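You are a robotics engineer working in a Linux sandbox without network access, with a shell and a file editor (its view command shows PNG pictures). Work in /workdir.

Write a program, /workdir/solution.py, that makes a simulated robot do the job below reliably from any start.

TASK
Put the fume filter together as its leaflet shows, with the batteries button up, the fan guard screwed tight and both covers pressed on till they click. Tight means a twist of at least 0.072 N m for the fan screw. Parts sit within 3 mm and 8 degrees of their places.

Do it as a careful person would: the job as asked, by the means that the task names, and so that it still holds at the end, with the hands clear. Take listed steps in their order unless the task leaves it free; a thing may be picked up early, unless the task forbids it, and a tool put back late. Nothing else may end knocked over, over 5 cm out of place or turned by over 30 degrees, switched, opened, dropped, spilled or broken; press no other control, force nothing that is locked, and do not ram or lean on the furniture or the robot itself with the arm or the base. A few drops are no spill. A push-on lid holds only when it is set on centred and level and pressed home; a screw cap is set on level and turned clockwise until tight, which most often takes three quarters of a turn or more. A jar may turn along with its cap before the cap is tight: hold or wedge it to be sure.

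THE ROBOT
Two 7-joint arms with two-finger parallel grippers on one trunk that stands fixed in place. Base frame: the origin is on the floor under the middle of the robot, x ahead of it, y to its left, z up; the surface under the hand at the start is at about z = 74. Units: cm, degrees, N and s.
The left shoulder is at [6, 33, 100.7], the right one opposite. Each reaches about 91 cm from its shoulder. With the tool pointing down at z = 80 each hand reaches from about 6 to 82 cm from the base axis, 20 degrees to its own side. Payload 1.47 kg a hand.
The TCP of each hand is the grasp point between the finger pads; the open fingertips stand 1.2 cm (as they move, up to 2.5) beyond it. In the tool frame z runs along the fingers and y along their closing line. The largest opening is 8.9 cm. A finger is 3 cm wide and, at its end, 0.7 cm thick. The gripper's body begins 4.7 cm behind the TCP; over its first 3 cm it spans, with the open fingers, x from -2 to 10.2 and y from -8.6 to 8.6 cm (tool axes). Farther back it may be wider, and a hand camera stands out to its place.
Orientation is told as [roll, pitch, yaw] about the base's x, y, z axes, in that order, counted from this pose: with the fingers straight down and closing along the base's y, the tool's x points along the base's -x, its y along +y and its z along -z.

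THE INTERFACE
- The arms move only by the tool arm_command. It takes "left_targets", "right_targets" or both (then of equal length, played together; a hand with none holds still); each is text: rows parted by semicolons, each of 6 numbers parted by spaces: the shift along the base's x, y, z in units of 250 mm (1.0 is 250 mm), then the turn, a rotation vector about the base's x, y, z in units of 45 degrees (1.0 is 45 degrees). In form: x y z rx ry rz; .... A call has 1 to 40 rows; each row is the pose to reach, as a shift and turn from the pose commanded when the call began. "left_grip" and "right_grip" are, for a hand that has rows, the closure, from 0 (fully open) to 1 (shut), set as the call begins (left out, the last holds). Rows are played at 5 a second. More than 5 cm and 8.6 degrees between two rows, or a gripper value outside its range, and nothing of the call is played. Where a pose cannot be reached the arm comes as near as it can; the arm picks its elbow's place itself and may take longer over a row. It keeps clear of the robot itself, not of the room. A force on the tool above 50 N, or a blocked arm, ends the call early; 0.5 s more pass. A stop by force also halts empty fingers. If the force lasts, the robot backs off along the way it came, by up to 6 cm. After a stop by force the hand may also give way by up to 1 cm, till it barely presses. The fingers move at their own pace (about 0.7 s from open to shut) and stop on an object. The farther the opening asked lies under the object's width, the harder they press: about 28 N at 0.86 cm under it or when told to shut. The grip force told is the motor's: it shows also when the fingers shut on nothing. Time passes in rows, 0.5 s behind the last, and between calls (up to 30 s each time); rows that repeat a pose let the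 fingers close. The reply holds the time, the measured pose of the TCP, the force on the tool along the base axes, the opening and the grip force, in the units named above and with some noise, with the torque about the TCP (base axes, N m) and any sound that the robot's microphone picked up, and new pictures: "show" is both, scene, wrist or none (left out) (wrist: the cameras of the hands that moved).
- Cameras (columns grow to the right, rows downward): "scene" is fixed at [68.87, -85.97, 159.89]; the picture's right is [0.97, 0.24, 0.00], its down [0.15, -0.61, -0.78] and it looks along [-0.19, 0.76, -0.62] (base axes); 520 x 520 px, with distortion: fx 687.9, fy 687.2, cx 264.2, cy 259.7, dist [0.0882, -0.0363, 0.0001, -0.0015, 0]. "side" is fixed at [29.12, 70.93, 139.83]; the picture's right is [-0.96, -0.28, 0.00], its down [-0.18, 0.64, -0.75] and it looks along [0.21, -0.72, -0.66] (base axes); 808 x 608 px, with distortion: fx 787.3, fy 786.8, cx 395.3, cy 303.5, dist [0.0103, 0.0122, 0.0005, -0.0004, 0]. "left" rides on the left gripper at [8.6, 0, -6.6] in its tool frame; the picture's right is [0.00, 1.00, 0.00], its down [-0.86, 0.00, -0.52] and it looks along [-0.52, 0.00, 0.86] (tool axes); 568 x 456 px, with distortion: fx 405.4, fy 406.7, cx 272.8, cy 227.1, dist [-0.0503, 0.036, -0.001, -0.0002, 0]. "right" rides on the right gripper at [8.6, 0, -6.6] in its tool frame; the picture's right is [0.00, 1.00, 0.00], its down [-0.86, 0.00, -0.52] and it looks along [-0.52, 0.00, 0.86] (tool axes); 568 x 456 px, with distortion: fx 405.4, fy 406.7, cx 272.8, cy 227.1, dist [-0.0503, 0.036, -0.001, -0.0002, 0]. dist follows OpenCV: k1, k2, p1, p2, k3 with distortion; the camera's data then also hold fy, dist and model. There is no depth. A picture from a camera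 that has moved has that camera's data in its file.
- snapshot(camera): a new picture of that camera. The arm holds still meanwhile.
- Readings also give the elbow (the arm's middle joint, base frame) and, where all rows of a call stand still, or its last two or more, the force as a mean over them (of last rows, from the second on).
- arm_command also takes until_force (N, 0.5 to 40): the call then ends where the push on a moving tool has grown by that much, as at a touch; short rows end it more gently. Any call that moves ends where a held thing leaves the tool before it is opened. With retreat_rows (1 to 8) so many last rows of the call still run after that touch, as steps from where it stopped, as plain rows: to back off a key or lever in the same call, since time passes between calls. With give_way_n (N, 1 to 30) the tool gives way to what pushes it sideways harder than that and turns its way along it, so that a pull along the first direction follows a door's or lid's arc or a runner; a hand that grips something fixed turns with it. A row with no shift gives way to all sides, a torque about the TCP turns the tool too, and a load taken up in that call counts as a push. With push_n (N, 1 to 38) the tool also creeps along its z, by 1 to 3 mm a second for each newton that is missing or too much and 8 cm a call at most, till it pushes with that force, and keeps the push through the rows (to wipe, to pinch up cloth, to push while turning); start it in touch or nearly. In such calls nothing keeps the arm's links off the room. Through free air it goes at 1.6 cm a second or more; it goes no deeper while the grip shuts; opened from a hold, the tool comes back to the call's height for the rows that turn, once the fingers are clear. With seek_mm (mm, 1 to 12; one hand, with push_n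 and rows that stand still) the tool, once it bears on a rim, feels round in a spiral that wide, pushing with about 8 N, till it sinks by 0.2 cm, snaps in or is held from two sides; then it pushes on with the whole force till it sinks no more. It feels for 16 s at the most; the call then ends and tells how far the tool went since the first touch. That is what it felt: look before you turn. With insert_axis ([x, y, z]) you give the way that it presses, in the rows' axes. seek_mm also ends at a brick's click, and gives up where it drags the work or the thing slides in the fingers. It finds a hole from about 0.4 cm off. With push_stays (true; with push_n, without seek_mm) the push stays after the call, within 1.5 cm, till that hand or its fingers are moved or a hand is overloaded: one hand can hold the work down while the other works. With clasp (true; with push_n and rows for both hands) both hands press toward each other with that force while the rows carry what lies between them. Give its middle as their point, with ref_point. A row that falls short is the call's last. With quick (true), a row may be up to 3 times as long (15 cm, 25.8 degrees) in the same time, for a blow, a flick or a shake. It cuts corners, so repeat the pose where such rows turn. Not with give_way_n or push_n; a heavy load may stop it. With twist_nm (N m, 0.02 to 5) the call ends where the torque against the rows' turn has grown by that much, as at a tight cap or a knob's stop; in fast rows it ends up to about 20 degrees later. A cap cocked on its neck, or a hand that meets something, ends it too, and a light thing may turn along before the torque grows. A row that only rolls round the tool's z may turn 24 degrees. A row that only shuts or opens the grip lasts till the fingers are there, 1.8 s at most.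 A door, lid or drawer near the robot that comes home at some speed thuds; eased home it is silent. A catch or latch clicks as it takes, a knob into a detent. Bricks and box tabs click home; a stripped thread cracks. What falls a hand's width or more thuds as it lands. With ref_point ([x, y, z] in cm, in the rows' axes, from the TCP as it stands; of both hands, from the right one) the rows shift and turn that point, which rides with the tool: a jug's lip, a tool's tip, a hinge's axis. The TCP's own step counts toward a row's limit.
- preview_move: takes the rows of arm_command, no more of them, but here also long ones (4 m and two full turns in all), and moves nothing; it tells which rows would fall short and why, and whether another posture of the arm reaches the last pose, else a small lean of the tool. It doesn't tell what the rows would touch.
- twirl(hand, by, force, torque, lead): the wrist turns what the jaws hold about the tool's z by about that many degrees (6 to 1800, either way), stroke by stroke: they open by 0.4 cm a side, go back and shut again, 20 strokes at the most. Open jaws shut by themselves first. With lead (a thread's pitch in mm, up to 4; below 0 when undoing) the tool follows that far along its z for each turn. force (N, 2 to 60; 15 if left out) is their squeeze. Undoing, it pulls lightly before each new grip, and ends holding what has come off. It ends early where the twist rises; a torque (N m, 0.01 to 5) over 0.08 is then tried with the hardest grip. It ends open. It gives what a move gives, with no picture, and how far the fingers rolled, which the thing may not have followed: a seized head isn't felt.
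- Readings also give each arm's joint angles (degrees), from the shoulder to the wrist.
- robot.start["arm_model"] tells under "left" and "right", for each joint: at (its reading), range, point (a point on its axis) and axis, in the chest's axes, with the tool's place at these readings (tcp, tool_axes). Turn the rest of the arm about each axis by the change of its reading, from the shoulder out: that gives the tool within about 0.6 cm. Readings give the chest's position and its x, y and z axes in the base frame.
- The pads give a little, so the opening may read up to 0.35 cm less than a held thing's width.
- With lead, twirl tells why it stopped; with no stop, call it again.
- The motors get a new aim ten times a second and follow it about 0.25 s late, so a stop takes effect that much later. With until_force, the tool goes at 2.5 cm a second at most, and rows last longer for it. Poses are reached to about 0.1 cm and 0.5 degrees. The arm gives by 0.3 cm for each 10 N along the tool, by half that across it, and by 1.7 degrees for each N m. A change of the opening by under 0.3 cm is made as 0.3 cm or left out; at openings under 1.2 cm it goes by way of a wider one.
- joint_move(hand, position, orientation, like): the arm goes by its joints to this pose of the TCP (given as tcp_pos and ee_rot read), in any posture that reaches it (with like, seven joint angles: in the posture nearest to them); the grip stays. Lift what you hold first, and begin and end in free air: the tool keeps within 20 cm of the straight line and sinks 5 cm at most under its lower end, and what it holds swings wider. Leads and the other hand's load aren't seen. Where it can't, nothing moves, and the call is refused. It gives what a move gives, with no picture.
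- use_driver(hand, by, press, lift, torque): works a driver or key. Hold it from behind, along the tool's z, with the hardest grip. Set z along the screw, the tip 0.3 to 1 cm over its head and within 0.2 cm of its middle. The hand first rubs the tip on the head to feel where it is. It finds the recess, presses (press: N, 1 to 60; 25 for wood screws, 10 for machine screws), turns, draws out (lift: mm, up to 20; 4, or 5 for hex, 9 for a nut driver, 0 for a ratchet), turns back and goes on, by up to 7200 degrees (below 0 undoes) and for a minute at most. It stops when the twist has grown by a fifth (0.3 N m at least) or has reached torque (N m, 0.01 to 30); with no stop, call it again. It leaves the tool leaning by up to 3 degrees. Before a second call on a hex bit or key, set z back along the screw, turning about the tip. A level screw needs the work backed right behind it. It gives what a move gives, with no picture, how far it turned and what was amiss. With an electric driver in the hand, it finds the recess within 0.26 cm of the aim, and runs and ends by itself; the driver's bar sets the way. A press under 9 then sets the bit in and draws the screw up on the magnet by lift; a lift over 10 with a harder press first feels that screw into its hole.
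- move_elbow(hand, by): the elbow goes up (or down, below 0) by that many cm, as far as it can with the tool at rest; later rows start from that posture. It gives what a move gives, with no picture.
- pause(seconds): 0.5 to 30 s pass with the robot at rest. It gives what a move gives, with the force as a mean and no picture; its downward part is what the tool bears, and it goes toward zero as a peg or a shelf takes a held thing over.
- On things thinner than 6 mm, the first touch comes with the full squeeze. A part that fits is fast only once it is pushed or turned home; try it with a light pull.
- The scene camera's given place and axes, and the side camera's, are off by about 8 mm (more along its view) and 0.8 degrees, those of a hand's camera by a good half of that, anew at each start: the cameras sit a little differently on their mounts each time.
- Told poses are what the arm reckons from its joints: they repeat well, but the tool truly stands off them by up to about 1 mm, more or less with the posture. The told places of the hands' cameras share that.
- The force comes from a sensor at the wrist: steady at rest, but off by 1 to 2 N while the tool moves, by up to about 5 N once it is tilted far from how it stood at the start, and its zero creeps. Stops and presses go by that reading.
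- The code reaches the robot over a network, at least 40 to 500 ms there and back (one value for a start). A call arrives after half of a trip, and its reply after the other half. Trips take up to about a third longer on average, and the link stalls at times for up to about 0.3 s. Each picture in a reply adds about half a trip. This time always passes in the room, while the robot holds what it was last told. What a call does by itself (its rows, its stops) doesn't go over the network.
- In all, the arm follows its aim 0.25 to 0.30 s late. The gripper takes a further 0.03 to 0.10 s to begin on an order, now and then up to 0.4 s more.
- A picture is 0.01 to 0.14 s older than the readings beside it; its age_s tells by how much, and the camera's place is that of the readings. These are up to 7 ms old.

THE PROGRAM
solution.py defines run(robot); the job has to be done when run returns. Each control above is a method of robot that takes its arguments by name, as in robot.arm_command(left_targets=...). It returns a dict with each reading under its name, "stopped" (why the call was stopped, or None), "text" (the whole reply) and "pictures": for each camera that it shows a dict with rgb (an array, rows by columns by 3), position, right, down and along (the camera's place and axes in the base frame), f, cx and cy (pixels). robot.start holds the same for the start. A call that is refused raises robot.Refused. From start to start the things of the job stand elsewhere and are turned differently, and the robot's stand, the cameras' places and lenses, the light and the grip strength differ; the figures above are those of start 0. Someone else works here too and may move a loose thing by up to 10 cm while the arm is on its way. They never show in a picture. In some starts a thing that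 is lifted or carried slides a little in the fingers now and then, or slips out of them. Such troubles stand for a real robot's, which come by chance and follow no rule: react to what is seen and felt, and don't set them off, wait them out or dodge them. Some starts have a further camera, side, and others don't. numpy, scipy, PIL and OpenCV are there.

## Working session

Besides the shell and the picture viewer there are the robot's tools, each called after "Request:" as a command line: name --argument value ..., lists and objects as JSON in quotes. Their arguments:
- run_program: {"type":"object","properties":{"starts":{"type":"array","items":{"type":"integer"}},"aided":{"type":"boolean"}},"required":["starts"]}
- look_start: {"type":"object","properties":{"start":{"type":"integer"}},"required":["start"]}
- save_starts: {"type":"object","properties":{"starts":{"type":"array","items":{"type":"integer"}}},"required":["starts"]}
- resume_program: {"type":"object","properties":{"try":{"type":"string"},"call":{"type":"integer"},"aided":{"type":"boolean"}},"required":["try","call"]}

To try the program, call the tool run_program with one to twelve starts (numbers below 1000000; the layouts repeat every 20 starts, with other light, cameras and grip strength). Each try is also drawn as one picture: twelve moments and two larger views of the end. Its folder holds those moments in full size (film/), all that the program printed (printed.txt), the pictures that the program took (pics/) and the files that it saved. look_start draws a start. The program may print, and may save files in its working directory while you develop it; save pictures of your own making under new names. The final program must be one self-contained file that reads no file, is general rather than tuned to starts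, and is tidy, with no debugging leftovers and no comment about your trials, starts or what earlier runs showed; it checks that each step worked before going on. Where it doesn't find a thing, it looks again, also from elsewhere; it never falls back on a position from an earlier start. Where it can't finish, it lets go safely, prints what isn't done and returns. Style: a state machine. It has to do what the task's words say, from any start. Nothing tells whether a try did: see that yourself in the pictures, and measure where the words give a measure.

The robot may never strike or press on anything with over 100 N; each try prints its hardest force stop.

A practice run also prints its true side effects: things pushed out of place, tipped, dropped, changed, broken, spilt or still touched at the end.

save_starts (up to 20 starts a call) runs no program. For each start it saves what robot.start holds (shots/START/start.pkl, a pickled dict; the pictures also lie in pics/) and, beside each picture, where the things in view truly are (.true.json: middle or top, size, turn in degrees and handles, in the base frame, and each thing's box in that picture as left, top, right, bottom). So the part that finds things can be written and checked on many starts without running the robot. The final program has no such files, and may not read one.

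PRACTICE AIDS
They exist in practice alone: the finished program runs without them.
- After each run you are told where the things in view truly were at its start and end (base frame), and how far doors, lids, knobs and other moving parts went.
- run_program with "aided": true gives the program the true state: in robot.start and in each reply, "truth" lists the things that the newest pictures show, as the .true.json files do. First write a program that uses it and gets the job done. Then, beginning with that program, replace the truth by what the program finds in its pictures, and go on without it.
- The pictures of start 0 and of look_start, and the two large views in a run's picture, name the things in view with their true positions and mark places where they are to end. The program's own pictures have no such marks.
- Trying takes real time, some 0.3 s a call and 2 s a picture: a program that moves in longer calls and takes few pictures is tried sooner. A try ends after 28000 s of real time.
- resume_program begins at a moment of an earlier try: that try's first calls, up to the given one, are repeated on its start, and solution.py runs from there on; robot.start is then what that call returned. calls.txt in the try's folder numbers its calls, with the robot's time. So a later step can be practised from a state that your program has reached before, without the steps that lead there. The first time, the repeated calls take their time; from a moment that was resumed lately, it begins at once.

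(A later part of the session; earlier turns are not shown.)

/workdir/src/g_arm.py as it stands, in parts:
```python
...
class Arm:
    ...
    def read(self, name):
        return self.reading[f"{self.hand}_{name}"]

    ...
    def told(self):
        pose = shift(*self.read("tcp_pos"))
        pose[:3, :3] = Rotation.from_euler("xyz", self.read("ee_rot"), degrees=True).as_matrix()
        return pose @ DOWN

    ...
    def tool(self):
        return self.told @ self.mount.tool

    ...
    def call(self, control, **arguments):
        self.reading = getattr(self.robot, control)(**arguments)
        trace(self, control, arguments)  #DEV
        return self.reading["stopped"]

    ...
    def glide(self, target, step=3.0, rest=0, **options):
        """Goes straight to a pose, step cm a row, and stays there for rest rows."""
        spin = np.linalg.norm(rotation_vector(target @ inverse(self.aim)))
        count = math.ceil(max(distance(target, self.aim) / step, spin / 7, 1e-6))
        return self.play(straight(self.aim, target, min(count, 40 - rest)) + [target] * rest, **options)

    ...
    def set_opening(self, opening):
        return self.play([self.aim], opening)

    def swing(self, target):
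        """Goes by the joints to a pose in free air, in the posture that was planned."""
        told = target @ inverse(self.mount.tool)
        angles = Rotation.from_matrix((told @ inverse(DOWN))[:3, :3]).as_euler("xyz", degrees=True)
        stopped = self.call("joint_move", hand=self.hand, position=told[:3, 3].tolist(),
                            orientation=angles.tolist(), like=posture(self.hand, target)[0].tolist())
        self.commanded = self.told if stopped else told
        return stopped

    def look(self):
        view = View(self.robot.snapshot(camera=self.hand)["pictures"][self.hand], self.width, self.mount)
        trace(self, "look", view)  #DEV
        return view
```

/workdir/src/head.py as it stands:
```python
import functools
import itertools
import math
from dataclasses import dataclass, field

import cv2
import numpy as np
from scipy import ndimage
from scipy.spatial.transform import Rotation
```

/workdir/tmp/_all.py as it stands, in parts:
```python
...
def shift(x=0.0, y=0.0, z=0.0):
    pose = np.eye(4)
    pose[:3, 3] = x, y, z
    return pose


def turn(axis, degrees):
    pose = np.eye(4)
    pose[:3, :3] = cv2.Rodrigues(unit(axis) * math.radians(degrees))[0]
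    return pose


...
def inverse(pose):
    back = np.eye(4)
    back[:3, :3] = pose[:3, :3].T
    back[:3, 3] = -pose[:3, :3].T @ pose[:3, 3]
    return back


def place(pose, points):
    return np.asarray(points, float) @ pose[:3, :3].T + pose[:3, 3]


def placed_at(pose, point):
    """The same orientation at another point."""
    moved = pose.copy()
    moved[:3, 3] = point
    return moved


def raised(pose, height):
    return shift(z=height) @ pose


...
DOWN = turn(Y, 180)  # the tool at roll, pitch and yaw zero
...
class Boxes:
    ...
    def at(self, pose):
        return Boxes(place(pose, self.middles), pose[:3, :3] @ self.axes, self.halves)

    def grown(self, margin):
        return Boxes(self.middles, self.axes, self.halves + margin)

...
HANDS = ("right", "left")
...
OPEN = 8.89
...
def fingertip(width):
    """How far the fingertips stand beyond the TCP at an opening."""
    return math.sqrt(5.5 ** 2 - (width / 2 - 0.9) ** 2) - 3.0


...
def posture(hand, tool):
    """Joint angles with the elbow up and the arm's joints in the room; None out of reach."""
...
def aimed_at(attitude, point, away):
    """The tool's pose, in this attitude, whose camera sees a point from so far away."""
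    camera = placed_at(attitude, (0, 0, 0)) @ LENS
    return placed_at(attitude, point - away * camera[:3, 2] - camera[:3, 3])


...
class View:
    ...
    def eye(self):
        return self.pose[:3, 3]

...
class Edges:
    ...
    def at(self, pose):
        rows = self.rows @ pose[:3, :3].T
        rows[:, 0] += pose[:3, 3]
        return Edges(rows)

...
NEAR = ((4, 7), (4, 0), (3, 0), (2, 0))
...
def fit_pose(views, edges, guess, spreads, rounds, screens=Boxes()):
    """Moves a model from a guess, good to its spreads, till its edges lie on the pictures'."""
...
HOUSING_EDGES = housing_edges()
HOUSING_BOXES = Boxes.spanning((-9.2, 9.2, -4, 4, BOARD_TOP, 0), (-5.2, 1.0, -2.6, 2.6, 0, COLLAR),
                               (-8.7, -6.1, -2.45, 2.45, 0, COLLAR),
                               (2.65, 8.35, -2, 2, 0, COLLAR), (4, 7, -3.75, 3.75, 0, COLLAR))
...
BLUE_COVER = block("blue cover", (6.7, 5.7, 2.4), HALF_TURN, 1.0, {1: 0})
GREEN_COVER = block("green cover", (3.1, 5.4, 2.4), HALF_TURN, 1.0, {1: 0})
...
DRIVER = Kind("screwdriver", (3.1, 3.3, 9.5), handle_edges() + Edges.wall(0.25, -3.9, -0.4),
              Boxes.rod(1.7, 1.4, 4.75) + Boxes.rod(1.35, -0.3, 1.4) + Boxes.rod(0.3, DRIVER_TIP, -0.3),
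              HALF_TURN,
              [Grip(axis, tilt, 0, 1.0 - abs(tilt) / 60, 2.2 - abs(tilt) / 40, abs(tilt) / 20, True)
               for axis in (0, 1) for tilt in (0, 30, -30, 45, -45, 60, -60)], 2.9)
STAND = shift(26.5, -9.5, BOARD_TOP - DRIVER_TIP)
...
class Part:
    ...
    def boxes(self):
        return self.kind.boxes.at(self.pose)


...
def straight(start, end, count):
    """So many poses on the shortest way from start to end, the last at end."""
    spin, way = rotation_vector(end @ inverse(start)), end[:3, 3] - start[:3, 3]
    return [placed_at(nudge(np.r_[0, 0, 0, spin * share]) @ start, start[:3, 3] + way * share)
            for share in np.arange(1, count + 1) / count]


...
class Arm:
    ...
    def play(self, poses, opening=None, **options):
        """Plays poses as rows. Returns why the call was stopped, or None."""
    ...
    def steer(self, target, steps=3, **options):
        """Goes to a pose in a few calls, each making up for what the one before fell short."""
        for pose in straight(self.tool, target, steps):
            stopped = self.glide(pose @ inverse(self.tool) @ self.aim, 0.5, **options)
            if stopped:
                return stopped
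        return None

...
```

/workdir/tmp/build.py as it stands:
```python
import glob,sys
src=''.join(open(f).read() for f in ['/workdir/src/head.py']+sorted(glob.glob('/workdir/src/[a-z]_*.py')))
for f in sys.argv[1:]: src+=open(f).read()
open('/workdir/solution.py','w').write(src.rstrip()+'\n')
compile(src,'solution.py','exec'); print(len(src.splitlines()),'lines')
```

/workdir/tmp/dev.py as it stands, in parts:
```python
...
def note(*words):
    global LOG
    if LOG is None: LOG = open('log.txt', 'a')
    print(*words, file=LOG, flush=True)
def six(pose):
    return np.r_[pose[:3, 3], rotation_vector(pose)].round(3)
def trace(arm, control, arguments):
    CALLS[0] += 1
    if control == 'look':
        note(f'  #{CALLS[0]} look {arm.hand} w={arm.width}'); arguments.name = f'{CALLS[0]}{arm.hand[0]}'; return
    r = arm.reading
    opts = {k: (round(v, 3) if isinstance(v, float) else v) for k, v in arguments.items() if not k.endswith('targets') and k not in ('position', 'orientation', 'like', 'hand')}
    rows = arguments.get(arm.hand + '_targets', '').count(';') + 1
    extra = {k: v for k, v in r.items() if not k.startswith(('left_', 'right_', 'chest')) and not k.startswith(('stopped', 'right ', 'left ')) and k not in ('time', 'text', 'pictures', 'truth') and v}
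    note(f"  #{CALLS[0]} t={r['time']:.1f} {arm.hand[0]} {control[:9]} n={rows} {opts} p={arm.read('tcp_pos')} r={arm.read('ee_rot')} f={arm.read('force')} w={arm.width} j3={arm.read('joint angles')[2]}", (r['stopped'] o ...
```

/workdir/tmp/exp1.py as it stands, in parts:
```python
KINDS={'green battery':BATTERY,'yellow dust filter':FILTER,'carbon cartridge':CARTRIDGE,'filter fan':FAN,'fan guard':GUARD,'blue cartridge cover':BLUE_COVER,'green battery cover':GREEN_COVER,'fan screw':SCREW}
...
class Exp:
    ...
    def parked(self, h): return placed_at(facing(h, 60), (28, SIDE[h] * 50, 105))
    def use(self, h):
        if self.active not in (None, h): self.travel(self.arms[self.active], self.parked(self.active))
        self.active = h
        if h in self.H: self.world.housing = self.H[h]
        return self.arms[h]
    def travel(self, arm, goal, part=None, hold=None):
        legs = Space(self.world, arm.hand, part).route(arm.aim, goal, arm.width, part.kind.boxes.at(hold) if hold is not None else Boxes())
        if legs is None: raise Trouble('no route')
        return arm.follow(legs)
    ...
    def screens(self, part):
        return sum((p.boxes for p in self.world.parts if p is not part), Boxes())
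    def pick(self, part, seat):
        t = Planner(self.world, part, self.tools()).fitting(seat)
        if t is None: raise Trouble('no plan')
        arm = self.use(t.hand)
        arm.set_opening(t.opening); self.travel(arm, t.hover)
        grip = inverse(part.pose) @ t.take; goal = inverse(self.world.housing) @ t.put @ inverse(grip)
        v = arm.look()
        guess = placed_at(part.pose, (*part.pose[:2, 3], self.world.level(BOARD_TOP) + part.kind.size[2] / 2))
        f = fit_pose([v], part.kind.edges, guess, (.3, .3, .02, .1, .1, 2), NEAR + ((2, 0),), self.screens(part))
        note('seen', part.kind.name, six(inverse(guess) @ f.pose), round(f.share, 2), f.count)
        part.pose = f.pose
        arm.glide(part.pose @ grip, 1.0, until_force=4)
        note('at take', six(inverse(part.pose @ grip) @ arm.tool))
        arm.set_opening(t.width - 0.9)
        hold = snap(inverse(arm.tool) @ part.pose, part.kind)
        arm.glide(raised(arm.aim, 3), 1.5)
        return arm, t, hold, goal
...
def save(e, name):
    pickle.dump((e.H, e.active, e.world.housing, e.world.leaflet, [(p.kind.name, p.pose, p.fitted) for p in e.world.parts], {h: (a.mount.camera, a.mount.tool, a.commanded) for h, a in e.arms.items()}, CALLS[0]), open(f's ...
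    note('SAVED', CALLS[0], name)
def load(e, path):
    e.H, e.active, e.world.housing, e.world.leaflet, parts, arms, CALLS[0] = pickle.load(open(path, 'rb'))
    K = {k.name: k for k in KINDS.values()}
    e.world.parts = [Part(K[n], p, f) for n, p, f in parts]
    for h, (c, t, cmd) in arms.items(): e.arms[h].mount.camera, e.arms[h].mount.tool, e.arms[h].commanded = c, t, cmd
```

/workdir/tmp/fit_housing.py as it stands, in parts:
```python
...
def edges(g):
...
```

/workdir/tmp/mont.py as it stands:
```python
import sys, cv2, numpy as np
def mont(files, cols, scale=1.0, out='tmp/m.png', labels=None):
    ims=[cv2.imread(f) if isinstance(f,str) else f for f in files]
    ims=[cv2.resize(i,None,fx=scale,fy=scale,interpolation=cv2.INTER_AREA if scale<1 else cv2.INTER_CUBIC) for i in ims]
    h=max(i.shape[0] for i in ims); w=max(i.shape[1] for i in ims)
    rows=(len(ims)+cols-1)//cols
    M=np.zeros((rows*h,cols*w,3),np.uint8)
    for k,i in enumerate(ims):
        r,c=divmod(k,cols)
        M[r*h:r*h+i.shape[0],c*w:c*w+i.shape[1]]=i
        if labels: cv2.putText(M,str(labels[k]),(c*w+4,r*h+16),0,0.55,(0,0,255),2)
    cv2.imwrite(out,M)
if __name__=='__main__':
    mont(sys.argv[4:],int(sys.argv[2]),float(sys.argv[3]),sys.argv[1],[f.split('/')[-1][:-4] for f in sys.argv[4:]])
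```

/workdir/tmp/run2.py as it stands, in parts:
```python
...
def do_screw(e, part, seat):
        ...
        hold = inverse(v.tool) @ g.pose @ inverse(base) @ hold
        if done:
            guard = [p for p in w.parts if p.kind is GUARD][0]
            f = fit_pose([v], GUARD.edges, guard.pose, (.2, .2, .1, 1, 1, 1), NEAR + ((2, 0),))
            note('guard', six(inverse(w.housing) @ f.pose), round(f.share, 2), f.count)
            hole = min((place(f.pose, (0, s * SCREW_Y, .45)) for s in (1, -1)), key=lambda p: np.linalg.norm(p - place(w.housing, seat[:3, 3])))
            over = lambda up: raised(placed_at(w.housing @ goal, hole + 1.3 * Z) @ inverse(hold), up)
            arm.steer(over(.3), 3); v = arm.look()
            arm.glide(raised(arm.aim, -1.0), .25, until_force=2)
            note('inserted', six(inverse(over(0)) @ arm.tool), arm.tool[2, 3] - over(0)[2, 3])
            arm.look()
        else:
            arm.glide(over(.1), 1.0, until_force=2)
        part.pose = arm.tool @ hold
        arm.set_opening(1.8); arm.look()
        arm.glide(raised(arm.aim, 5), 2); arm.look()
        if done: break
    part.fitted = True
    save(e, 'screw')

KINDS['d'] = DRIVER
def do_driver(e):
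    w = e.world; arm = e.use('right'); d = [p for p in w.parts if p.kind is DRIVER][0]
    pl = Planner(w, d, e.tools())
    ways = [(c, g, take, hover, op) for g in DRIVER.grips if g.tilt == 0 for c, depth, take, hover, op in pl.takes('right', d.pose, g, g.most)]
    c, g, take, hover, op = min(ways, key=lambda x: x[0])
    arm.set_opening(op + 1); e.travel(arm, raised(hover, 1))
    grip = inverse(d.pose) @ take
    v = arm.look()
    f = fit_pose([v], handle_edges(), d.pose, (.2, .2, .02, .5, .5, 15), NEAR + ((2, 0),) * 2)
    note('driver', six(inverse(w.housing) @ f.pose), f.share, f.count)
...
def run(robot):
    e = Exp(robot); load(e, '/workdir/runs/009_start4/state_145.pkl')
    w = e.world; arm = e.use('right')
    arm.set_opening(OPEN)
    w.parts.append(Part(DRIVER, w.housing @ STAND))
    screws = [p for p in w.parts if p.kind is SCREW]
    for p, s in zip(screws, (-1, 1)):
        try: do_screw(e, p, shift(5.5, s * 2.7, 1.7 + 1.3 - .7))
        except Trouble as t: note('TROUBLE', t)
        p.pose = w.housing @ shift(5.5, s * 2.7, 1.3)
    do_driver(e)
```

```bash
cd /workdir; cut -c1-400 runs/016_start4/log.txt | grep -av "look\|^right\|^chest"
```

```text
  #171 t=273.4 l arm_comma n=11 {} p=[50.03, -0.03, 95.05] r=[0.0, -0.1, 60.3] f=[0.9, -0.9, -0.2] w=2.72 j3=-119.5  
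(array([ 38.723,  48.068,   0.   ,  68.003, -29.415,  71.121, -69.665]), array([[ 25.743,  17.17 , 116.374],
       [ 52.402,  -4.206, 108.283],
       [ 57.421,  -9.778, 107.047]]))
left hand would fall short: row 4, 5 (row 4: joint 1 at its end (1 is at the shoulder); short by 2.3 cm and 4.0 degrees; another posture of the arm reaches the last pose)
  #172 t=275.5 l arm_comma n=6 {} p=[58.76, 0.27, 88.58] r=[1.0, -18.1, 60.0] f=[1.5, -0.5, -0.3] w=2.72 j3=-91.9  
time: 275.5
left_tcp_pos: [58.76, 0.27, 88.58]
left_ee_rot: [1.0, -18.1, 60.0]
left_force: [1.5, -0.5, -0.3]
left_wrist_torque: [0.08, 0.2, 0.08]
left_grip_width: 2.72
left_finger_force: 0.0
left_joint angles: [175.4, -72.0, -91.9, 75.4, -85.6, 105.2, -51.2]
left_elbow: [34.29, 29.98, 109.59]
left hand out of reach, approached as far as the arm can: row 4 (row 4: joint 1 at its end (1 is at the shoulder); short by 2.3 cm and 4.0 degrees)
left joints allow a turn about the tool's z of: [120.0, -220.0]
  #173 t=276.5 l arm_comma n=4 {} p=[58.87, 0.46, 89.68] r=[0.9, -18.3, 60.5] f=[1.5, -0.3, -0.1] w=2.72 j3=-92.7  
  #174 t=281.0 l joint_mov n=1 {} p=[63.19, 0.32, 97.26] r=[-0.1, -27.9, 60.0] f=[1.9, -0.5, 0.3] w=2.72 j3=0.0  
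[39.4, 44.0, 0.0, 55.9, -27.6, 85.5, -77.1] [24.6, 17.7, 118.11]
  #175 t=282.6 l arm_comma n=4 {} p=[63.24, 0.31, 85.34] r=[-0.1, -28.1, 60.1] f=[1.6, -0.6, 0.5] w=2.72 j3=0.0  
[38.7, 48.0, 0.0, 68.1, -29.5, 71.1, -69.7] [25.7, 17.21, 116.38]
  #176 t=285.5 l arm_comma n=10 {} p=[63.21, 0.3, 85.29] r=[0.0, -28.0, 60.0] f=[1.7, -0.4, 0.1] w=2.72 j3=0.0  
[38.7, 47.9, 0.0, 68.2, -29.5, 71.0, -69.7] [25.7, 17.21, 116.38]
```

```bash
cd /workdir; python3 - <<'E'
p='src/g_arm.py'; s=open(p).read()
s=s.replace('''        stopped = self.call("joint_move", hand=self.hand, position=told[:3, 3].tolist(),
                            orientation=angles.tolist(), like=posture(self.hand, target)[0].tolist())''','''        like = posture(self.hand, target)[0]
        if like[1] < 15:  # the elbow goes outward, clear of the shoulder's dead point
            like[:3] += (-100, 40 - like[1], 100)
        stopped = self.call("joint_move", hand=self.hand, position=told[:3, 3].tolist(),
                            orientation=angles.tolist(), like=like.tolist())''')
open(p,'w').write(s)
p='tmp/dev.py'; s=open(p).read()
s=s.replace("j3={arm.read('joint angles')[2]}","j={np.round(arm.read('joint angles')).astype(int).tolist()}")
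open(p,'w').write(s)
s=open('tmp/run2.py').read()
s=s.replace('''            arm.glide(raised(arm.aim, -1.0), .25, until_force=2)
            note('inserted', six(inverse(over(0)) @ arm.tool), arm.tool[2, 3] - over(0)[2, 3])
            arm.look()
''','''            o = e.arms['right' if arm.hand == 'left' else 'left']
            if seat[1, 3] < 0:
                e.travel(o, aimed_at(turn(Z, 90) @ turn(Y, -30) @ DOWN, hole - 2 * Y + Z, 19)); o.look()
            for k in range(2):
                arm.glide(raised(arm.aim, -.6 - (arm.tool[2, 3] - over(0)[2, 3])), .25, until_force=3)
                note('inserted', six(inverse(over(0)) @ arm.tool), arm.tool[2, 3] - over(0)[2, 3])
                arm.look()
                if seat[1, 3] < 0: o.look()
            save(e, 'in')
''').replace("arm.glide(raised(arm.aim, 5), 2); arm.look()\n","arm.glide(raised(arm.aim, 5), 2); arm.look()\n        if seat[1, 3] < 0: o.look(); e.travel(o, e.parked(o.hand))\n")
s=s.replace("    arm.set_opening(OPEN)\n","    arm.set_opening(OPEN)\n    e.travel(arm, e.parked('right'))\n    for h in HANDS: e.arms[h].swing(e.parked(h))\n").replace("    do_driver(e)\n","")
open('tmp/run2.py','w').write(s)
E
python3 tmp/build.py tmp/dev.py tmp/exp1.py tmp/run2.py
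```

```text
1360 lines
```

Request:
resume_program --try "009_start4" --call 145

```text
start 4: the program ran to its end; ended at 379 s after 63 calls; force stops 0; side effects: none; picture: runs/017_start4/film.png
truly, at the start (base frame, cm): green battery middle [53.9, 17.4, 77.5], turned 15.0 degrees; green battery middle [47.7, 19.2, 77.5], turned 31.0 degrees; yellow dust filter middle [55.5, 34.0, 77.5], turned -90.0 degrees; carbon cartridge middle [48.0, 12.3, 77.5], turned -90.0 degrees; carbon cartridge middle [62.1, 35.4, 77.5], turned -41.0 degrees; filter fan middle [42.9, 1.9, 75.6], turned -71.0 degrees; fan guard middle [68.2, -20.1, 75.3], turned -108.0 degrees; fan screw middle [50.4, 2.6, 75.2], turned -30.0 degrees; fan screw middle [48.4, -15.1, 75.2], turned -21.0 degrees; green battery cover middle [63.9, 27.5, 76.1], turned 121.0 degrees; blue cartridge cover middle [42.9, 26.2, 76.1], turned -64.0 degrees; stubby screwdriver middle [52.0, -18.6, 79.7], turned 95.0 degrees; fume filter parts board middle [56.0, 7.5, 75.9], turned -90.0 degrees; fume filter housing middle [61.5, 7.5, 76.9], turned -90.0 degrees; folded teal t-shirt middle [57.6, 59.1, 76.9], turned -89.0 degrees; folded teal t-shirt middle [59.3, 59.6, 74.9], turned -91.0 degrees
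truly, at the end (base frame, cm): green battery middle [60.3, 15.0, 77.9], turned 13.0 degrees; green battery middle [62.7, 15.0, 77.9], turned -59.0 degrees; yellow dust filter middle [61.5, 12.0, 77.9], turned -90.0 degrees; carbon cartridge middle [61.4, 10.1, 77.9], turned -90.0 degrees; carbon cartridge middle [61.4, 7.9, 77.9], turned -90.0 degrees; filter fan middle [61.5, 2.1, 79.2], turned -90.0 degrees; fan guard middle [61.4, 2.0, 79.8], turned -90.0 degrees; fan screw middle [49.9, 2.5, 75.2], turned -63.0 degrees; fan screw middle [48.3, -15.6, 75.2], turned -39.0 degrees; green battery cover middle [63.8, 27.6, 76.1], turned 120.0 degrees; blue cartridge cover middle [42.8, 26.3, 76.1], turned -64.0 degrees; fume filter housing middle [61.4, 7.6, 76.9], turned -90.0 degrees; fume filter parts board middle [55.9, 7.6, 75.9], turned -90.0 degrees; stubby screwdriver middle [51.9, -18.6, 79.7], turned 95.0 degrees; fume filter leaflet middle [85.5, 10.4, 87.3], turned -88.0 degrees
```

```bash
cd /workdir; cut -c1-220 runs/017_start4/log.txt | grep -av "look\|n=1 {} \|^\$" 
```

```text
  #146 t=257.6 r arm_comma n=1 {'right_grip': 0.0} p=[61.54, 2.05, 87.67] r=[0.2, 0.2, -0.1] f=[-0.2, 0.5, 0.0] w=8.88 j=[175, -70, -101, 67, -67, 89, -120]  
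  #147 t=262.1 r arm_comma n=18 {} p=[27.94, -50.04, 105.06] r=[0.0, 0.2, -60.0] f=[0.0, 0.1, 0.3] w=8.88 j=[57, -82, -40, 131, -47, 118, -97]  
  #150 t=275.9 r arm_comma n=16 {} p=[49.81, 2.64, 87.74] r=[-0.1, 10.1, 0.0] f=[0.0, 0.1, 0.4] w=8.88 j=[-9, 50, 66, 89, -38, 77, -119]  
screw fits [(0.78, [50.46, 3.116, 81.532]), (0.65, [50.309, 2.676, 88.225]), (0.62, [50.382, 2.722, -103.752]), (0.57, [50.727, 3.059, 97.978])]
plan left True [  50.752    5.076   77.691   89.115 -103.365   41.556] [ 56.669   2.063  83.055  -0.144 146.938   0.068] 2.7
  #152 t=280.9 r arm_comma n=16 {} p=[27.94, -49.98, 105.03] r=[0.2, -0.1, -59.7] f=[-0.1, 0.2, -0.2] w=8.88 j=[-137, 71, 139, 133, -41, 107, -108]  
  #153 t=282.5 l arm_comma n=1 {'left_grip': 0.696} p=[27.96, 49.97, 104.99] r=[0.1, 0.1, 60.0] f=[0.6, -0.4, -0.1] w=2.72 j=[-135, 72, 138, 133, -42, 108, -106]  
  #154 t=286.6 l arm_comma n=16 {} p=[51.44, 9.99, 84.35] r=[0.2, 50.0, 81.7] f=[-0.3, -1.3, -0.3] w=2.72 j=[-62, 72, 78, 124, -31, 39, -71]  
seen [-0.014 -0.035 -0.014  0.382 -0.067  0.   ] 0.65 63
  #156 t=291.0 l arm_comma n=6 {'until_force': 4} p=[50.77, 5.01, 78.72] r=[0.2, 50.0, 81.3] f=[-0.4, -0.9, -0.3] w=2.72 j=[-51, 75, 70, 122, -34, 30, -70]  
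  #159 t=295.1 l arm_comma n=6 {'until_force': 2} p=[50.77, 5.05, 77.66] r=[0.2, 50.0, 81.2] f=[-0.6, -0.7, 0.0] w=2.72 j=[-51, 75, 68, 122, -35, 30, -71]  row 6 (left hand): the force on the tool changed by as much as w
touch [-0.036  0.01   0.015 -0.13   0.07   0.024] -0.03741980771518172
  #160 t=296.4 l arm_comma n=1 {'left_grip': 1.0} p=[50.79, 5.08, 77.7] r=[0.2, 50.0, 81.2] f=[0.1, -0.1, 0.9] w=0.0 j=[-51, 75, 69, 122, -35, 30, -71]  
hold [  -0.573   -0.       3.123    0.065 -147.07    -0.019]
  #161 t=297.4 l arm_comma n=2 {} p=[50.72, 5.06, 78.81] r=[0.2, 49.9, 81.2] f=[-0.5, -1.4, -0.5] w=0.0 j=[-51, 74, 70, 122, -34, 30, -70]  row 1 (left hand): the held thing left the tool 
  #162 t=302.8 l arm_comma n=22 {} p=[56.64, 2.07, 85.09] r=[0.0, -32.9, 0.3] f=[1.8, -0.5, -0.2] w=0.0 j=[-21, 39, 64, 116, -87, 48, -85]  
in hand [0. 0. 0. 0. 0. 0.] 0.0 0
guard [ 5.451  0.082  1.315  0.139  0.045 -0.026] 0.98 215
  #168 t=314.3 r arm_comma n=32 {} p=[58.74, -5.85, 88.99] r=[0.2, -30.1, 90.4] f=[0.2, 0.5, 0.6] w=8.88 j=[-126, -29, 138, 103, 58, 60, 74]  
  #170 t=316.5 l arm_comma n=4 {'until_force': 3} p=[56.61, 2.0, 83.23] r=[0.0, -32.9, 0.3] f=[1.6, -0.2, 0.0] w=0.0 j=[-19, 41, 61, 116, -90, 47, -83]  
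inserted [ 0.33  -0.03   0.523 -0.053  0.097 -0.101] -0.6186762017755854
  #173 t=318.6 l arm_comma n=1 {'until_force': 3} p=[56.61, 2.0, 83.24] r=[-0.1, -32.9, 0.3] f=[1.6, -0.4, 0.1] w=0.0 j=[-19, 41, 61, 116, -90, 47, -83]  
inserted [ 0.324 -0.03   0.515  0.047  0.097 -0.102] -0.6086492014901665
SAVED 175 in
  #176 t=320.9 l arm_comma n=1 {'left_grip': 0.798} p=[56.61, 1.99, 83.25] r=[0.5, -33.1, 0.0] f=[1.8, -0.5, 0.4] w=1.8 j=[-18, 40, 61, 116, -90, 48, -83]  
  #178 t=322.9 l arm_comma n=3 {} p=[56.6, 1.99, 88.23] r=[0.2, -33.2, 0.0] f=[1.8, -0.6, 0.1] w=1.8 j=[-24, 36, 67, 116, -82, 49, -89]  
  #181 t=331.2 r arm_comma n=32 {} p=[27.95, -49.98, 105.05] r=[0.1, -0.2, -59.7] f=[0.2, 0.5, 0.0] w=8.88 j=[-135, 72, 139, 133, -42, 108, -106]  
SAVED 181 screw
  #182 t=336.0 l arm_comma n=16 {} p=[28.05, 49.93, 105.0] r=[-0.2, 0.0, 59.9] f=[0.8, -0.8, -0.4] w=1.8 j=[-127, 79, 139, 132, -45, 115, -100]  
  #183 t=339.3 r arm_comma n=12 {} p=[47.77, -15.06, 87.74] r=[0.1, 10.2, 0.2] f=[-0.1, 0.4, 0.0] w=8.88 j=[-50, 49, 86, 115, -44, 76, -125]  
screw fits [(0.81, [48.391, -14.685, 88.118]), (0.73, [48.369, -15.079, -93.412]), (0.58, [48.219, -14.827, -74.644]), (0.56, [48.178, -14.72, 73.625])]
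plan left True [ 48.463 -12.505  77.601  92.353 -95.438  48.077] [ 63.222   0.283  83.248 -77.434 133.771  19.284] 2.7
  #185 t=343.5 r arm_comma n=12 {} p=[27.92, -50.0, 105.02] r=[0.2, -0.1, -59.8] f=[0.1, 0.3, -0.1] w=8.88 j=[-137, 71, 139, 133, -41, 107, -107]  
  #186 t=344.8 l arm_comma n=1 {'left_grip': 0.696} p=[28.05, 49.93, 105.0] r=[-0.2, 0.0, 59.9] f=[0.9, -0.6, -0.2] w=2.68 j=[-127, 79, 139, 132, -45, 115, -100]  
  #187 t=350.4 l arm_comma n=20 {} p=[48.58, -7.17, 84.31] r=[-0.3, 55.1, 87.9] f=[0.2, -1.1, -0.6] w=2.68 j=[-39, 80, 74, 121, -60, 20, -35]  
seen [-0.001 -0.038 -0.003 -0.268  0.263 -0.   ] 0.6 63
  #189 t=354.9 l arm_comma n=6 {'until_force': 4} p=[48.49, -12.49, 78.6] r=[-0.1, 55.1, 88.4] f=[-0.2, -1.1, -0.2] w=2.68 j=[-26, 83, 66, 112, -63, 11, -32]  
  #192 t=359.1 l arm_comma n=6 {'until_force': 2} p=[48.51, -12.5, 77.57] r=[0.2, 55.6, 88.6] f=[-0.3, -1.3, 0.5] w=2.68 j=[-26, 84, 65, 111, -63, 11, -34]  row 6 (left hand): the force on the tool changed by as much as 
touch [-0.028 -0.039  0.005 -0.037  0.341 -0.13 ] -0.025616932682666516
  #193 t=360.5 l arm_comma n=1 {'left_grip': 1.0} p=[48.52, -12.5, 77.56] r=[0.2, 55.6, 88.7] f=[-0.4, -0.9, -0.4] w=0.0 j=[-26, 84, 65, 111, -63, 11, -34]  
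hold [  -0.689    0.       3.142    0.191 -152.341   -0.047]
  #194 t=362.0 l arm_comma n=2 {} p=[48.48, -12.49, 80.57] r=[0.2, 55.5, 88.7] f=[0.1, -0.9, -0.4] w=0.0 j=[-27, 81, 68, 113, -62, 12, -32]  
  #195 t=367.1 l arm_comma n=21 {} p=[63.16, 0.28, 85.26] r=[0.3, -27.8, 60.0] f=[1.9, -0.2, 0.1] w=0.0 j=[10, 61, 56, 64, -72, 92, -57]  
in hand [0. 0. 0. 0. 0. 0.] 0.0 0
guard [ 5.435 -0.053  1.292 -0.124 -0.028  0.075] 0.99 343
  #201 t=372.9 l arm_comma n=4 {'until_force': 3} p=[63.02, 0.22, 83.38] r=[0.0, -27.6, 60.4] f=[1.8, -0.6, 0.3] w=0.0 j=[10, 62, 55, 66, -72, 90, -55]  
inserted [ 0.303 -0.027  0.528 -0.1    0.11  -0.083] -0.6077044731075176
  #203 t=374.5 l arm_comma n=1 {'until_force': 3} p=[63.02, 0.22, 83.4] r=[0.0, -27.5, 60.4] f=[1.7, -0.5, 0.3] w=0.0 j=[10, 62, 55, 66, -72, 90, -55]  
inserted [ 0.293 -0.027  0.51  -0.1    0.21  -0.083] -0.5877159552999558
SAVED 204 in
  #205 t=376.3 l arm_comma n=1 {'left_grip': 0.798} p=[63.02, 0.22, 83.41] r=[0.0, -27.5, 60.4] f=[1.5, -0.4, 0.2] w=1.8 j=[10, 62, 55, 66, -72, 90, -55]  
  #207 t=378.5 l arm_comma n=3 {} p=[62.96, 0.15, 88.39] r=[-0.1, -27.5, 60.4] f=[1.8, -0.5, 0.2] w=1.8 j=[11, 59, 56, 63, -70, 93, -58]  
SAVED 208 screw
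```

```bash
cd /workdir; cat > tmp/run3.py <<'E'
def inhand(arm, part, hold):
    v = arm.look(); base = placed_at(np.eye(4), hold[:3, 3])
    g = fit_pose([v], part.kind.edges.at(inverse(base) @ hold), v.tool @ base, (.3, .03, .3, .2, 4, .2), NEAR + ((2, 0),))
    note('in hand', six(inverse(v.tool @ base) @ g.pose), round(g.share, 2), g.count, arm.width)
    return inverse(v.tool) @ g.pose @ inverse(base) @ hold
def cover(e, part, seat, n):
    w = e.world
    arm, t, hold, goal = e.pick(part, seat)
    over = lambda H, up: raised(H @ goal @ inverse(hold), up)
    if n:
        arm.glide(raised(arm.aim, 5), 2); a = arm.aim
        b = placed_at(turn(Z, -10) @ a, a[:3, 3] + (3, -8, 2))
        for k in range(n):
            s = arm.play((straight(a, b, 8) + [b] + straight(b, a, 8) + [a]) * 2); inhand(arm, part, hold)
            if s: return
    e.travel(arm, over(w.housing, 3), part, hold); hold = inhand(arm, part, hold)
    H = w.housing
    where = lambda: six(inverse(H @ goal) @ arm.tool @ hold)
    arm.steer(over(H, 2.4), 3); note('low', where())
    for k in range(2):
        arm.glide(raised(arm.aim, -where()[2] - .3), .5, until_force=6); note('down', where())
    arm.look()
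    arm.set_opening(min(OPEN, t.width + .7)); arm.glide(raised(arm.aim, 4), 2); v = arm.look()
    part.pose = H @ goal
    f = fit_pose([v], part.kind.edges, raised(part.pose, .2), (.2, .2, .3, 1, 1, 1), NEAR, HOUSING_BOXES.at(H).grown(-.02))
    note('after', six(inverse(H @ goal) @ f.pose), round(f.share, 2), f.count)
    save(e, 'set')
    arm.set_opening(0)
    tip = lambda: place(inverse(H) @ arm.tool, fingertip(0) * Z)
    arm.glide(raised(arm.aim, 3.2 - tip()[2]), 1); note(tip())
    arm.glide(raised(arm.aim, -1), .2, until_force=3); note('touch', tip())
    for k in range(12):
        arm.glide(raised(arm.aim, -.15), .2, rest=2); note('press', tip(), arm.read('force'))
        if 'heard' in arm.reading or arm.read('force')[2] > 42: break
    arm.glide(raised(arm.aim, 2.5), 1); arm.glide(raised(arm.aim, -2.5), .3, until_force=3); note('touch', tip())
    arm.glide(raised(arm.aim, 4), 1); arm.set_opening(OPEN); v = arm.look()
    f = fit_pose([v], part.kind.edges, part.pose, (.2, .2, .3, 1, 1, 1), NEAR, HOUSING_BOXES.at(H).grown(-.02))
    note('after', six(inverse(H @ goal) @ f.pose), round(f.share, 2), f.count)
def run(robot):
    e = Exp(robot); load(e, '/workdir/runs/009_start4/state_145.pkl')
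    w = e.world; arm = e.use('right')
    w.parts.append(Part(DRIVER, w.housing @ STAND)); KINDS['d'] = DRIVER
    e.travel(arm, e.parked('right'))
    for h in HANDS: e.arms[h].swing(e.parked(h))
    for kind, x, n in ((GREEN_COVER, -7.4, 0), (BLUE_COVER, -2.1, 20)):
        cover(e, [p for p in w.parts if p.kind is kind][0], shift(x, 0, 1.2), n)
E
python3 tmp/build.py tmp/dev.py tmp/exp1.py tmp/run3.py
```

```text
1289 lines
```

Request:
resume_program --try "009_start4" --call 145

```text
start 4: the program ran to its end; ended at 376 s after 56 calls; force stops 0; side effects: none; picture: runs/018_start4/film.png
truly, at the start (base frame, cm): green battery middle [53.9, 17.4, 77.5], turned 15.0 degrees; green battery middle [47.7, 19.2, 77.5], turned 31.0 degrees; yellow dust filter middle [55.5, 34.0, 77.5], turned -90.0 degrees; carbon cartridge middle [48.0, 12.3, 77.5], turned -90.0 degrees; carbon cartridge middle [62.1, 35.4, 77.5], turned -41.0 degrees; filter fan middle [42.9, 1.9, 75.6], turned -71.0 degrees; fan guard middle [68.2, -20.1, 75.3], turned -108.0 degrees; fan screw middle [50.4, 2.6, 75.2], turned -30.0 degrees; fan screw middle [48.4, -15.1, 75.2], turned -21.0 degrees; green battery cover middle [63.9, 27.5, 76.1], turned 121.0 degrees; blue cartridge cover middle [42.9, 26.2, 76.1], turned -64.0 degrees; stubby screwdriver middle [52.0, -18.6, 79.7], turned 95.0 degrees; fume filter parts board middle [56.0, 7.5, 75.9], turned -90.0 degrees; fume filter housing middle [61.5, 7.5, 76.9], turned -90.0 degrees; folded teal t-shirt middle [57.6, 59.1, 76.9], turned -89.0 degrees; folded teal t-shirt middle [59.3, 59.6, 74.9], turned -91.0 degrees
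truly, at the end (base frame, cm): green battery middle [60.3, 14.9, 77.9], turned 13.0 degrees; green battery middle [62.7, 14.9, 77.9], turned -57.0 degrees; yellow dust filter middle [61.5, 11.9, 77.9], turned -90.0 degrees; carbon cartridge middle [61.5, 10.0, 77.9], turned -90.0 degrees; carbon cartridge middle [61.5, 7.8, 77.9], turned -90.0 degrees; filter fan middle [61.5, 2.0, 79.2], turned -90.0 degrees; fan guard middle [61.5, 2.1, 79.8], turned -90.0 degrees; fan screw middle [50.3, 2.6, 75.2], turned -30.0 degrees; fan screw middle [48.3, -15.1, 75.2], turned -21.0 degrees; green battery cover middle [61.9, 14.4, 80.1], turned 90.0 degrees; blue cartridge cover middle [42.8, 26.4, 76.1], turned -63.0 degrees; fume filter parts board middle [55.9, 7.5, 75.9], turned -90.0 degrees; fume filter housing middle [61.5, 7.5, 76.9], turned -90.0 degrees; folded teal t-shirt middle [57.6, 59.1, 76.9], turned -89.0 degrees; folded teal t-shirt middle [59.3, 59.6, 74.9], turned -91.0 degrees; fume filter leaflet middle [85.5, 10.4, 87.3], turned -88.0 degrees
```

```bash
cd /workdir; cut -c1-260 runs/018_start4/log.txt | grep -a "^[a-zA-Z]\|heard\|row" | sed 's/p=.*j=\[[^]]*\]//' 
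```

```text
seen green cover [ 0.091  0.107 -0.014 -0.007 -0.02  -1.172] 0.77 110
at take [ 0.028  0.017 -0.043 -0.103 -0.075 -0.253]
in hand [-0.184 -0.     0.141 -0.01  -1.61   0.032] 0.91 62 5.44
low [-0.065 -0.028  2.381  0.167 -0.113 -0.471]
  #160 t=291.2 l arm_comma n=6 {'until_force': 6}   row 6 (left hand): the force on the tool changed by as much as was asked 
down [-0.026 -0.033  0.261  0.267 -0.113 -0.474]
  #161 t=292.6 l arm_comma n=2 {'until_force': 6}   row 2 (left hand): the force on the tool changed by as much as was asked 
down [-0.036 -0.083  0.261  0.267 -0.113 -0.374]
after [-0.136 -0.028  0.214 -0.492 -1.034  0.348] 0.34 110
SAVED 165 set
  #168 t=301.0 l arm_comma n=5 {'until_force': 3}   row 3 (left hand): the force on the tool changed by as much as was asked 
touch [-7.278  0.157  2.98 ]
press [-7.293  0.147  2.96 ] [-0.4, 0.7, 3.0]
press [-7.313  0.137  2.95 ] [-0.9, 0.7, 3.8]
press [-7.287  0.137  2.93 ] [-2.7, 1.2, 6.9]
press [-7.331  0.127  2.86 ] [-3.6, 2.0, 8.9]
press [-7.335  0.127  2.85 ] [-5.2, 3.4, 12.4]
press [-7.245  0.181  2.9  ] [-5.5, 3.4, 14.7]
press [-7.249  0.181  2.89 ] [-6.0, 3.7, 16.0]
press [-7.274  0.171  2.87 ] [-7.8, 4.7, 19.5]
press [-7.185  0.382  2.77 ] [-3.5, 2.5, 19.1]
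press [-7.189  0.386  2.76 ] [-4.6, 3.1, 21.1]
press [-7.175  0.396  2.75 ] [-5.3, 3.8, 22.9]
press [-7.179  0.396  2.74 ] [-7.0, 4.5, 26.5]
  #182 t=321.9 l arm_comma n=9 {'until_force': 3}   row 5 (left hand): the force on the tool changed by as much as was asked 
touch [-7.248  0.201  2.83 ]
after [-0.46  -0.215  0.193 -0.025 -1.561 -0.638] 0.67 110
seen blue cover [-0.075  0.05  -0.026 -0.003  0.023  0.413] 0.96 143
at take [-0.039 -0.067  0.067  0.094 -0.026 -0.379]
in hand [-0.042  0.002  0.09  -0.081  0.911  0.153] 0.8 109 5.76
in hand [-0.041  0.001  0.089 -0.075  0.921  0.153] 0.79 109 5.76
in hand [-0.042  0.001  0.091 -0.074  0.867  0.144] 0.8 109 5.76
  #200 t=375.0 r arm_comma n=36 {}   row 20 (right hand): the held thing left the tool 
in hand [-0.179  0.012  0.002 -0.002 -1.952  0.029] 0.11 99 4.8
```

```bash
cd /workdir; grep -a "^  #1\(5[5-9]\|6[0-9]\)" runs/018_start4/log.txt | grep -av look | cut -c1-130; python3 - <<'E'
import sys; sys.path.insert(0,'tmp')
from mont import mont
import cv2,glob
fs=sorted(glob.glob('runs/018_start4/pics/*t.png'))[-10:]
fs=fs[:5]+fs[-1:]
mont([cv2.imread(f)[60:420,100:460] for f in fs],3,1.2,'tmp/m.png',[f[-13:] for f in fs])
E
```

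```text
  #155 t=285.1 l arm_comma n=9 {} p=[61.52, 14.95, 84.32] r=[0.0, -0.2, 90.2] f=[0.8, -1.1, -0.3] w=5.44 j=[-29, 48, 61, 95, -46, 
  #157 t=286.7 l arm_comma n=1 {} p=[61.5, 14.9, 84.23] r=[-0.3, 0.5, 90.3] f=[0.6, -1.0, -0.1] w=5.44 j=[-29, 48, 62, 96, -46, 64
  #158 t=287.8 l arm_comma n=1 {} p=[61.49, 14.88, 84.02] r=[0.0, 1.0, 90.2] f=[0.7, -0.6, -0.3] w=5.44 j=[-29, 48, 62, 96, -46, 6
  #159 t=288.9 l arm_comma n=1 {} p=[61.54, 14.74, 83.87] r=[0.1, 1.4, 89.7] f=[0.7, -0.7, -0.4] w=5.44 j=[-30, 50, 63, 96, -47, 6
  #160 t=291.2 l arm_comma n=6 {'until_force': 6} p=[61.55, 14.78, 81.75] r=[0.2, 1.4, 89.7] f=[0.7, -0.9, 0.5] w=5.44 j=[-29, 51,
  #161 t=292.6 l arm_comma n=2 {'until_force': 6} p=[61.6, 14.77, 81.75] r=[0.2, 1.4, 89.8] f=[0.6, -0.7, 0.2] w=5.44 j=[-29, 51, 
  #163 t=295.0 l arm_comma n=1 {'left_grip': 0.314} p=[61.52, 14.81, 81.75] r=[0.2, 1.4, 89.7] f=[0.6, -1.0, -0.1] w=6.08 j=[-29, 
  #164 t=296.2 l arm_comma n=2 {} p=[61.53, 14.75, 85.79] r=[0.1, 1.4, 89.7] f=[0.5, -0.4, -0.2] w=6.08 j=[-30, 48, 63, 95, -44, 6
  #166 t=298.2 l arm_comma n=1 {'left_grip': 1.0} p=[61.53, 14.79, 85.75] r=[0.2, 1.4, 89.7] f=[0.8, -0.7, -0.5] w=0.0 j=[-30, 48,
  #167 t=299.5 l arm_comma n=2 {} p=[61.54, 14.82, 84.12] r=[0.2, 1.4, 89.7] f=[0.3, -0.8, -0.1] w=0.0 j=[-29, 49, 62, 96, -45, 64
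  #168 t=301.0 l arm_comma n=5 {'until_force': 3} p=[61.53, 14.8, 83.9] r=[0.2, 1.4, 89.7] f=[0.6, -0.3, 0.5] w=0.0 j=[-29, 49, 62
  #169 t=302.5 l arm_comma n=3 {} p=[61.52, 14.81, 83.88] r=[0.2, 1.3, 89.8] f=[-0.4, 0.7, 3.0] w=0.0 j=[-29, 49, 61, 96, -46, 64,
```

View /workdir/tmp/m.png

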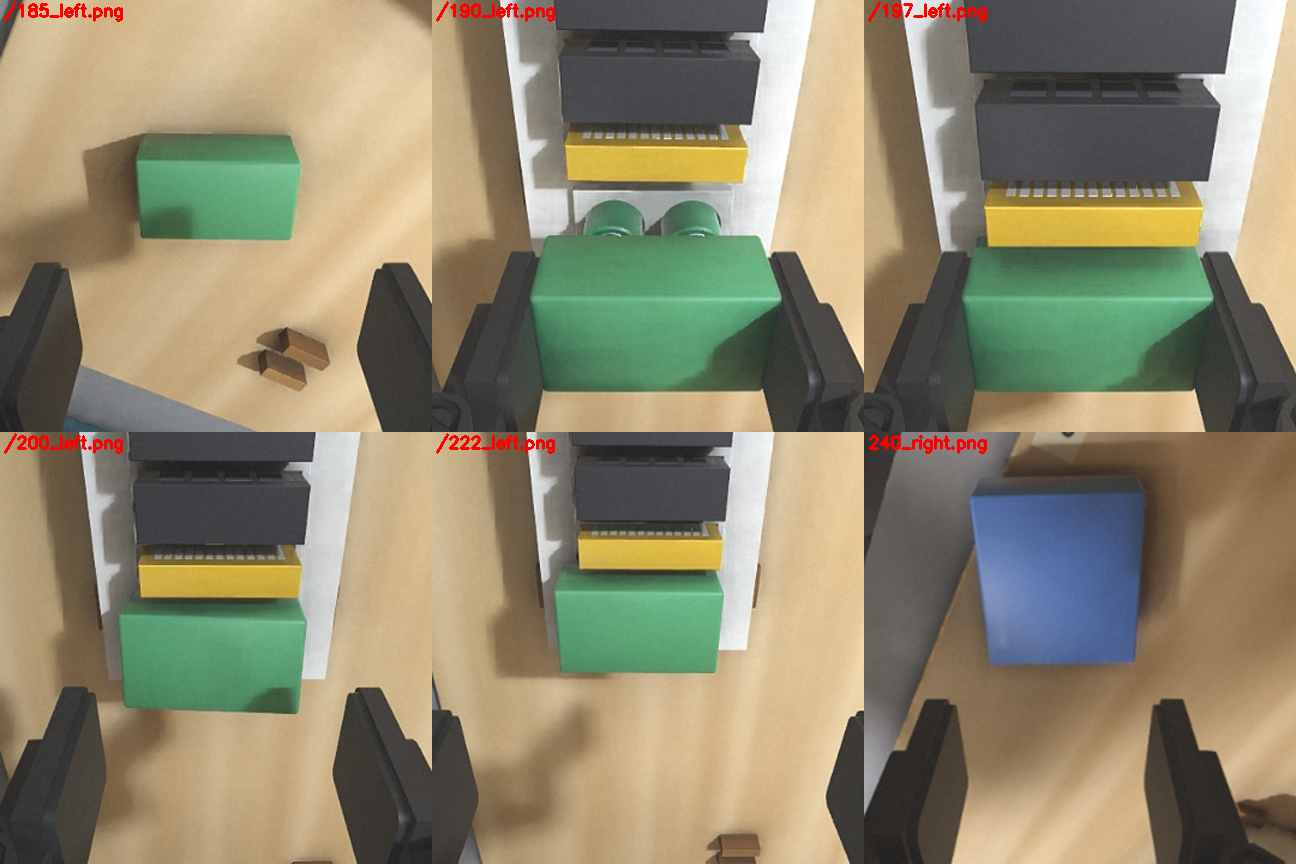

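```bash
cd /workdir; python3 - <<'E'
s=open('tmp/exp1.py').read()
s=s.replace("        arm = self.use(t.hand)\n        arm.set_opening(t.opening); self.travel(arm, t.hover)\n        grip = inverse(part.pose) @ t.take; goal = inverse(self.world.housing) @ t.put @ inverse(grip)","        grip = inverse(part.pose) @ t.take; goal = inverse(self.world.housing) @ t.put @ inverse(grip)\n        arm = self.use(t.hand)\n        arm.set_opening(t.opening); self.travel(arm, t.hover)")
open('tmp/exp1.py','w').write(s)
s=open('tmp/run3.py').read()
s=s.replace("(.3, .03, .3, .2, 4, .2)","(.1, .03, .03, .2, .3, .2)").replace("-2.1, 20)","-2.1, 0)")
s=s.replace("    H = w.housing\n","""    v = arm.look()
    f = fit_pose([v], HOUSING_EDGES, w.housing, (.1, .1, .03, .05, .05, .2), NEAR[1:], e.screens(part) + part.kind.boxes.at(v.tool @ hold).grown(.1))
    note('housing', six(inverse(w.housing) @ f.pose), round(f.share, 2), f.count)
    H = w.housing
""").replace("""    arm.look()
    arm.set_opening(min""","""    save(e, 'down')
    arm.play([arm.aim], push_n=12, seek_mm=2); note('seek', where())
    arm.play([arm.aim] * 10, push_n=25); note('push', where(), arm.read('force'))
    arm.look()
    arm.set_opening(min""").replace("    save(e, 'set')\n","    save(e, 'set'); part.fitted = True\n").replace("range(12)","range(14)").replace("-.15), .2, rest=2","-.2), .2, rest=2")
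open('tmp/run3.py','w').write(s)
E
python3 tmp/build.py tmp/dev.py tmp/exp1.py tmp/run3.py
```

```text
1295 lines
```

Request:
resume_program --try "009_start4" --call 145

```text
start 4: the program ran to its end; ended at 445 s after 87 calls; force stops 0; side effects: none; picture: runs/019_start4/film.png
truly, at the start (base frame, cm): green battery middle [53.9, 17.4, 77.5], turned 15.0 degrees; green battery middle [47.7, 19.2, 77.5], turned 31.0 degrees; yellow dust filter middle [55.5, 34.0, 77.5], turned -90.0 degrees; carbon cartridge middle [48.0, 12.3, 77.5], turned -90.0 degrees; carbon cartridge middle [62.1, 35.4, 77.5], turned -41.0 degrees; filter fan middle [42.9, 1.9, 75.6], turned -71.0 degrees; fan guard middle [68.2, -20.1, 75.3], turned -108.0 degrees; fan screw middle [50.4, 2.6, 75.2], turned -30.0 degrees; fan screw middle [48.4, -15.1, 75.2], turned -21.0 degrees; green battery cover middle [63.9, 27.5, 76.1], turned 121.0 degrees; blue cartridge cover middle [42.9, 26.2, 76.1], turned -64.0 degrees; stubby screwdriver middle [52.0, -18.6, 79.7], turned 95.0 degrees; fume filter parts board middle [56.0, 7.5, 75.9], turned -90.0 degrees; fume filter housing middle [61.5, 7.5, 76.9], turned -90.0 degrees; folded teal t-shirt middle [57.6, 59.1, 76.9], turned -89.0 degrees; folded teal t-shirt middle [59.3, 59.6, 74.9], turned -91.0 degrees
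truly, at the end (base frame, cm): green battery middle [60.4, 14.9, 77.9], turned 13.0 degrees; green battery middle [62.8, 14.9, 77.9], turned -59.0 degrees; yellow dust filter middle [61.6, 11.9, 77.9], turned -90.0 degrees; carbon cartridge middle [61.5, 10.0, 77.9], turned -90.0 degrees; carbon cartridge middle [61.5, 7.8, 77.9], turned -90.0 degrees; filter fan middle [61.5, 2.0, 79.2], turned -90.0 degrees; fan guard middle [61.5, 2.0, 79.8], turned -90.0 degrees; fan screw middle [50.4, 2.6, 75.2], turned -30.0 degrees; fan screw middle [48.4, -15.1, 75.2], turned -21.0 degrees; green battery cover middle [61.6, 14.9, 79.7], turned 90.0 degrees; blue cartridge cover middle [47.4, 23.6, 76.1], turned -70.0 degrees; fume filter housing middle [61.6, 7.5, 76.9], turned -90.0 degrees; fume filter parts board middle [56.0, 7.5, 75.9], turned -90.0 degrees; fume filter leaflet middle [85.5, 10.4, 87.3], turned -88.0 degrees; stubby screwdriver middle [52.0, -18.6, 79.7], turned 95.0 degrees; folded teal t-shirt middle [57.6, 59.1, 76.9], turned -89.0 degrees
```

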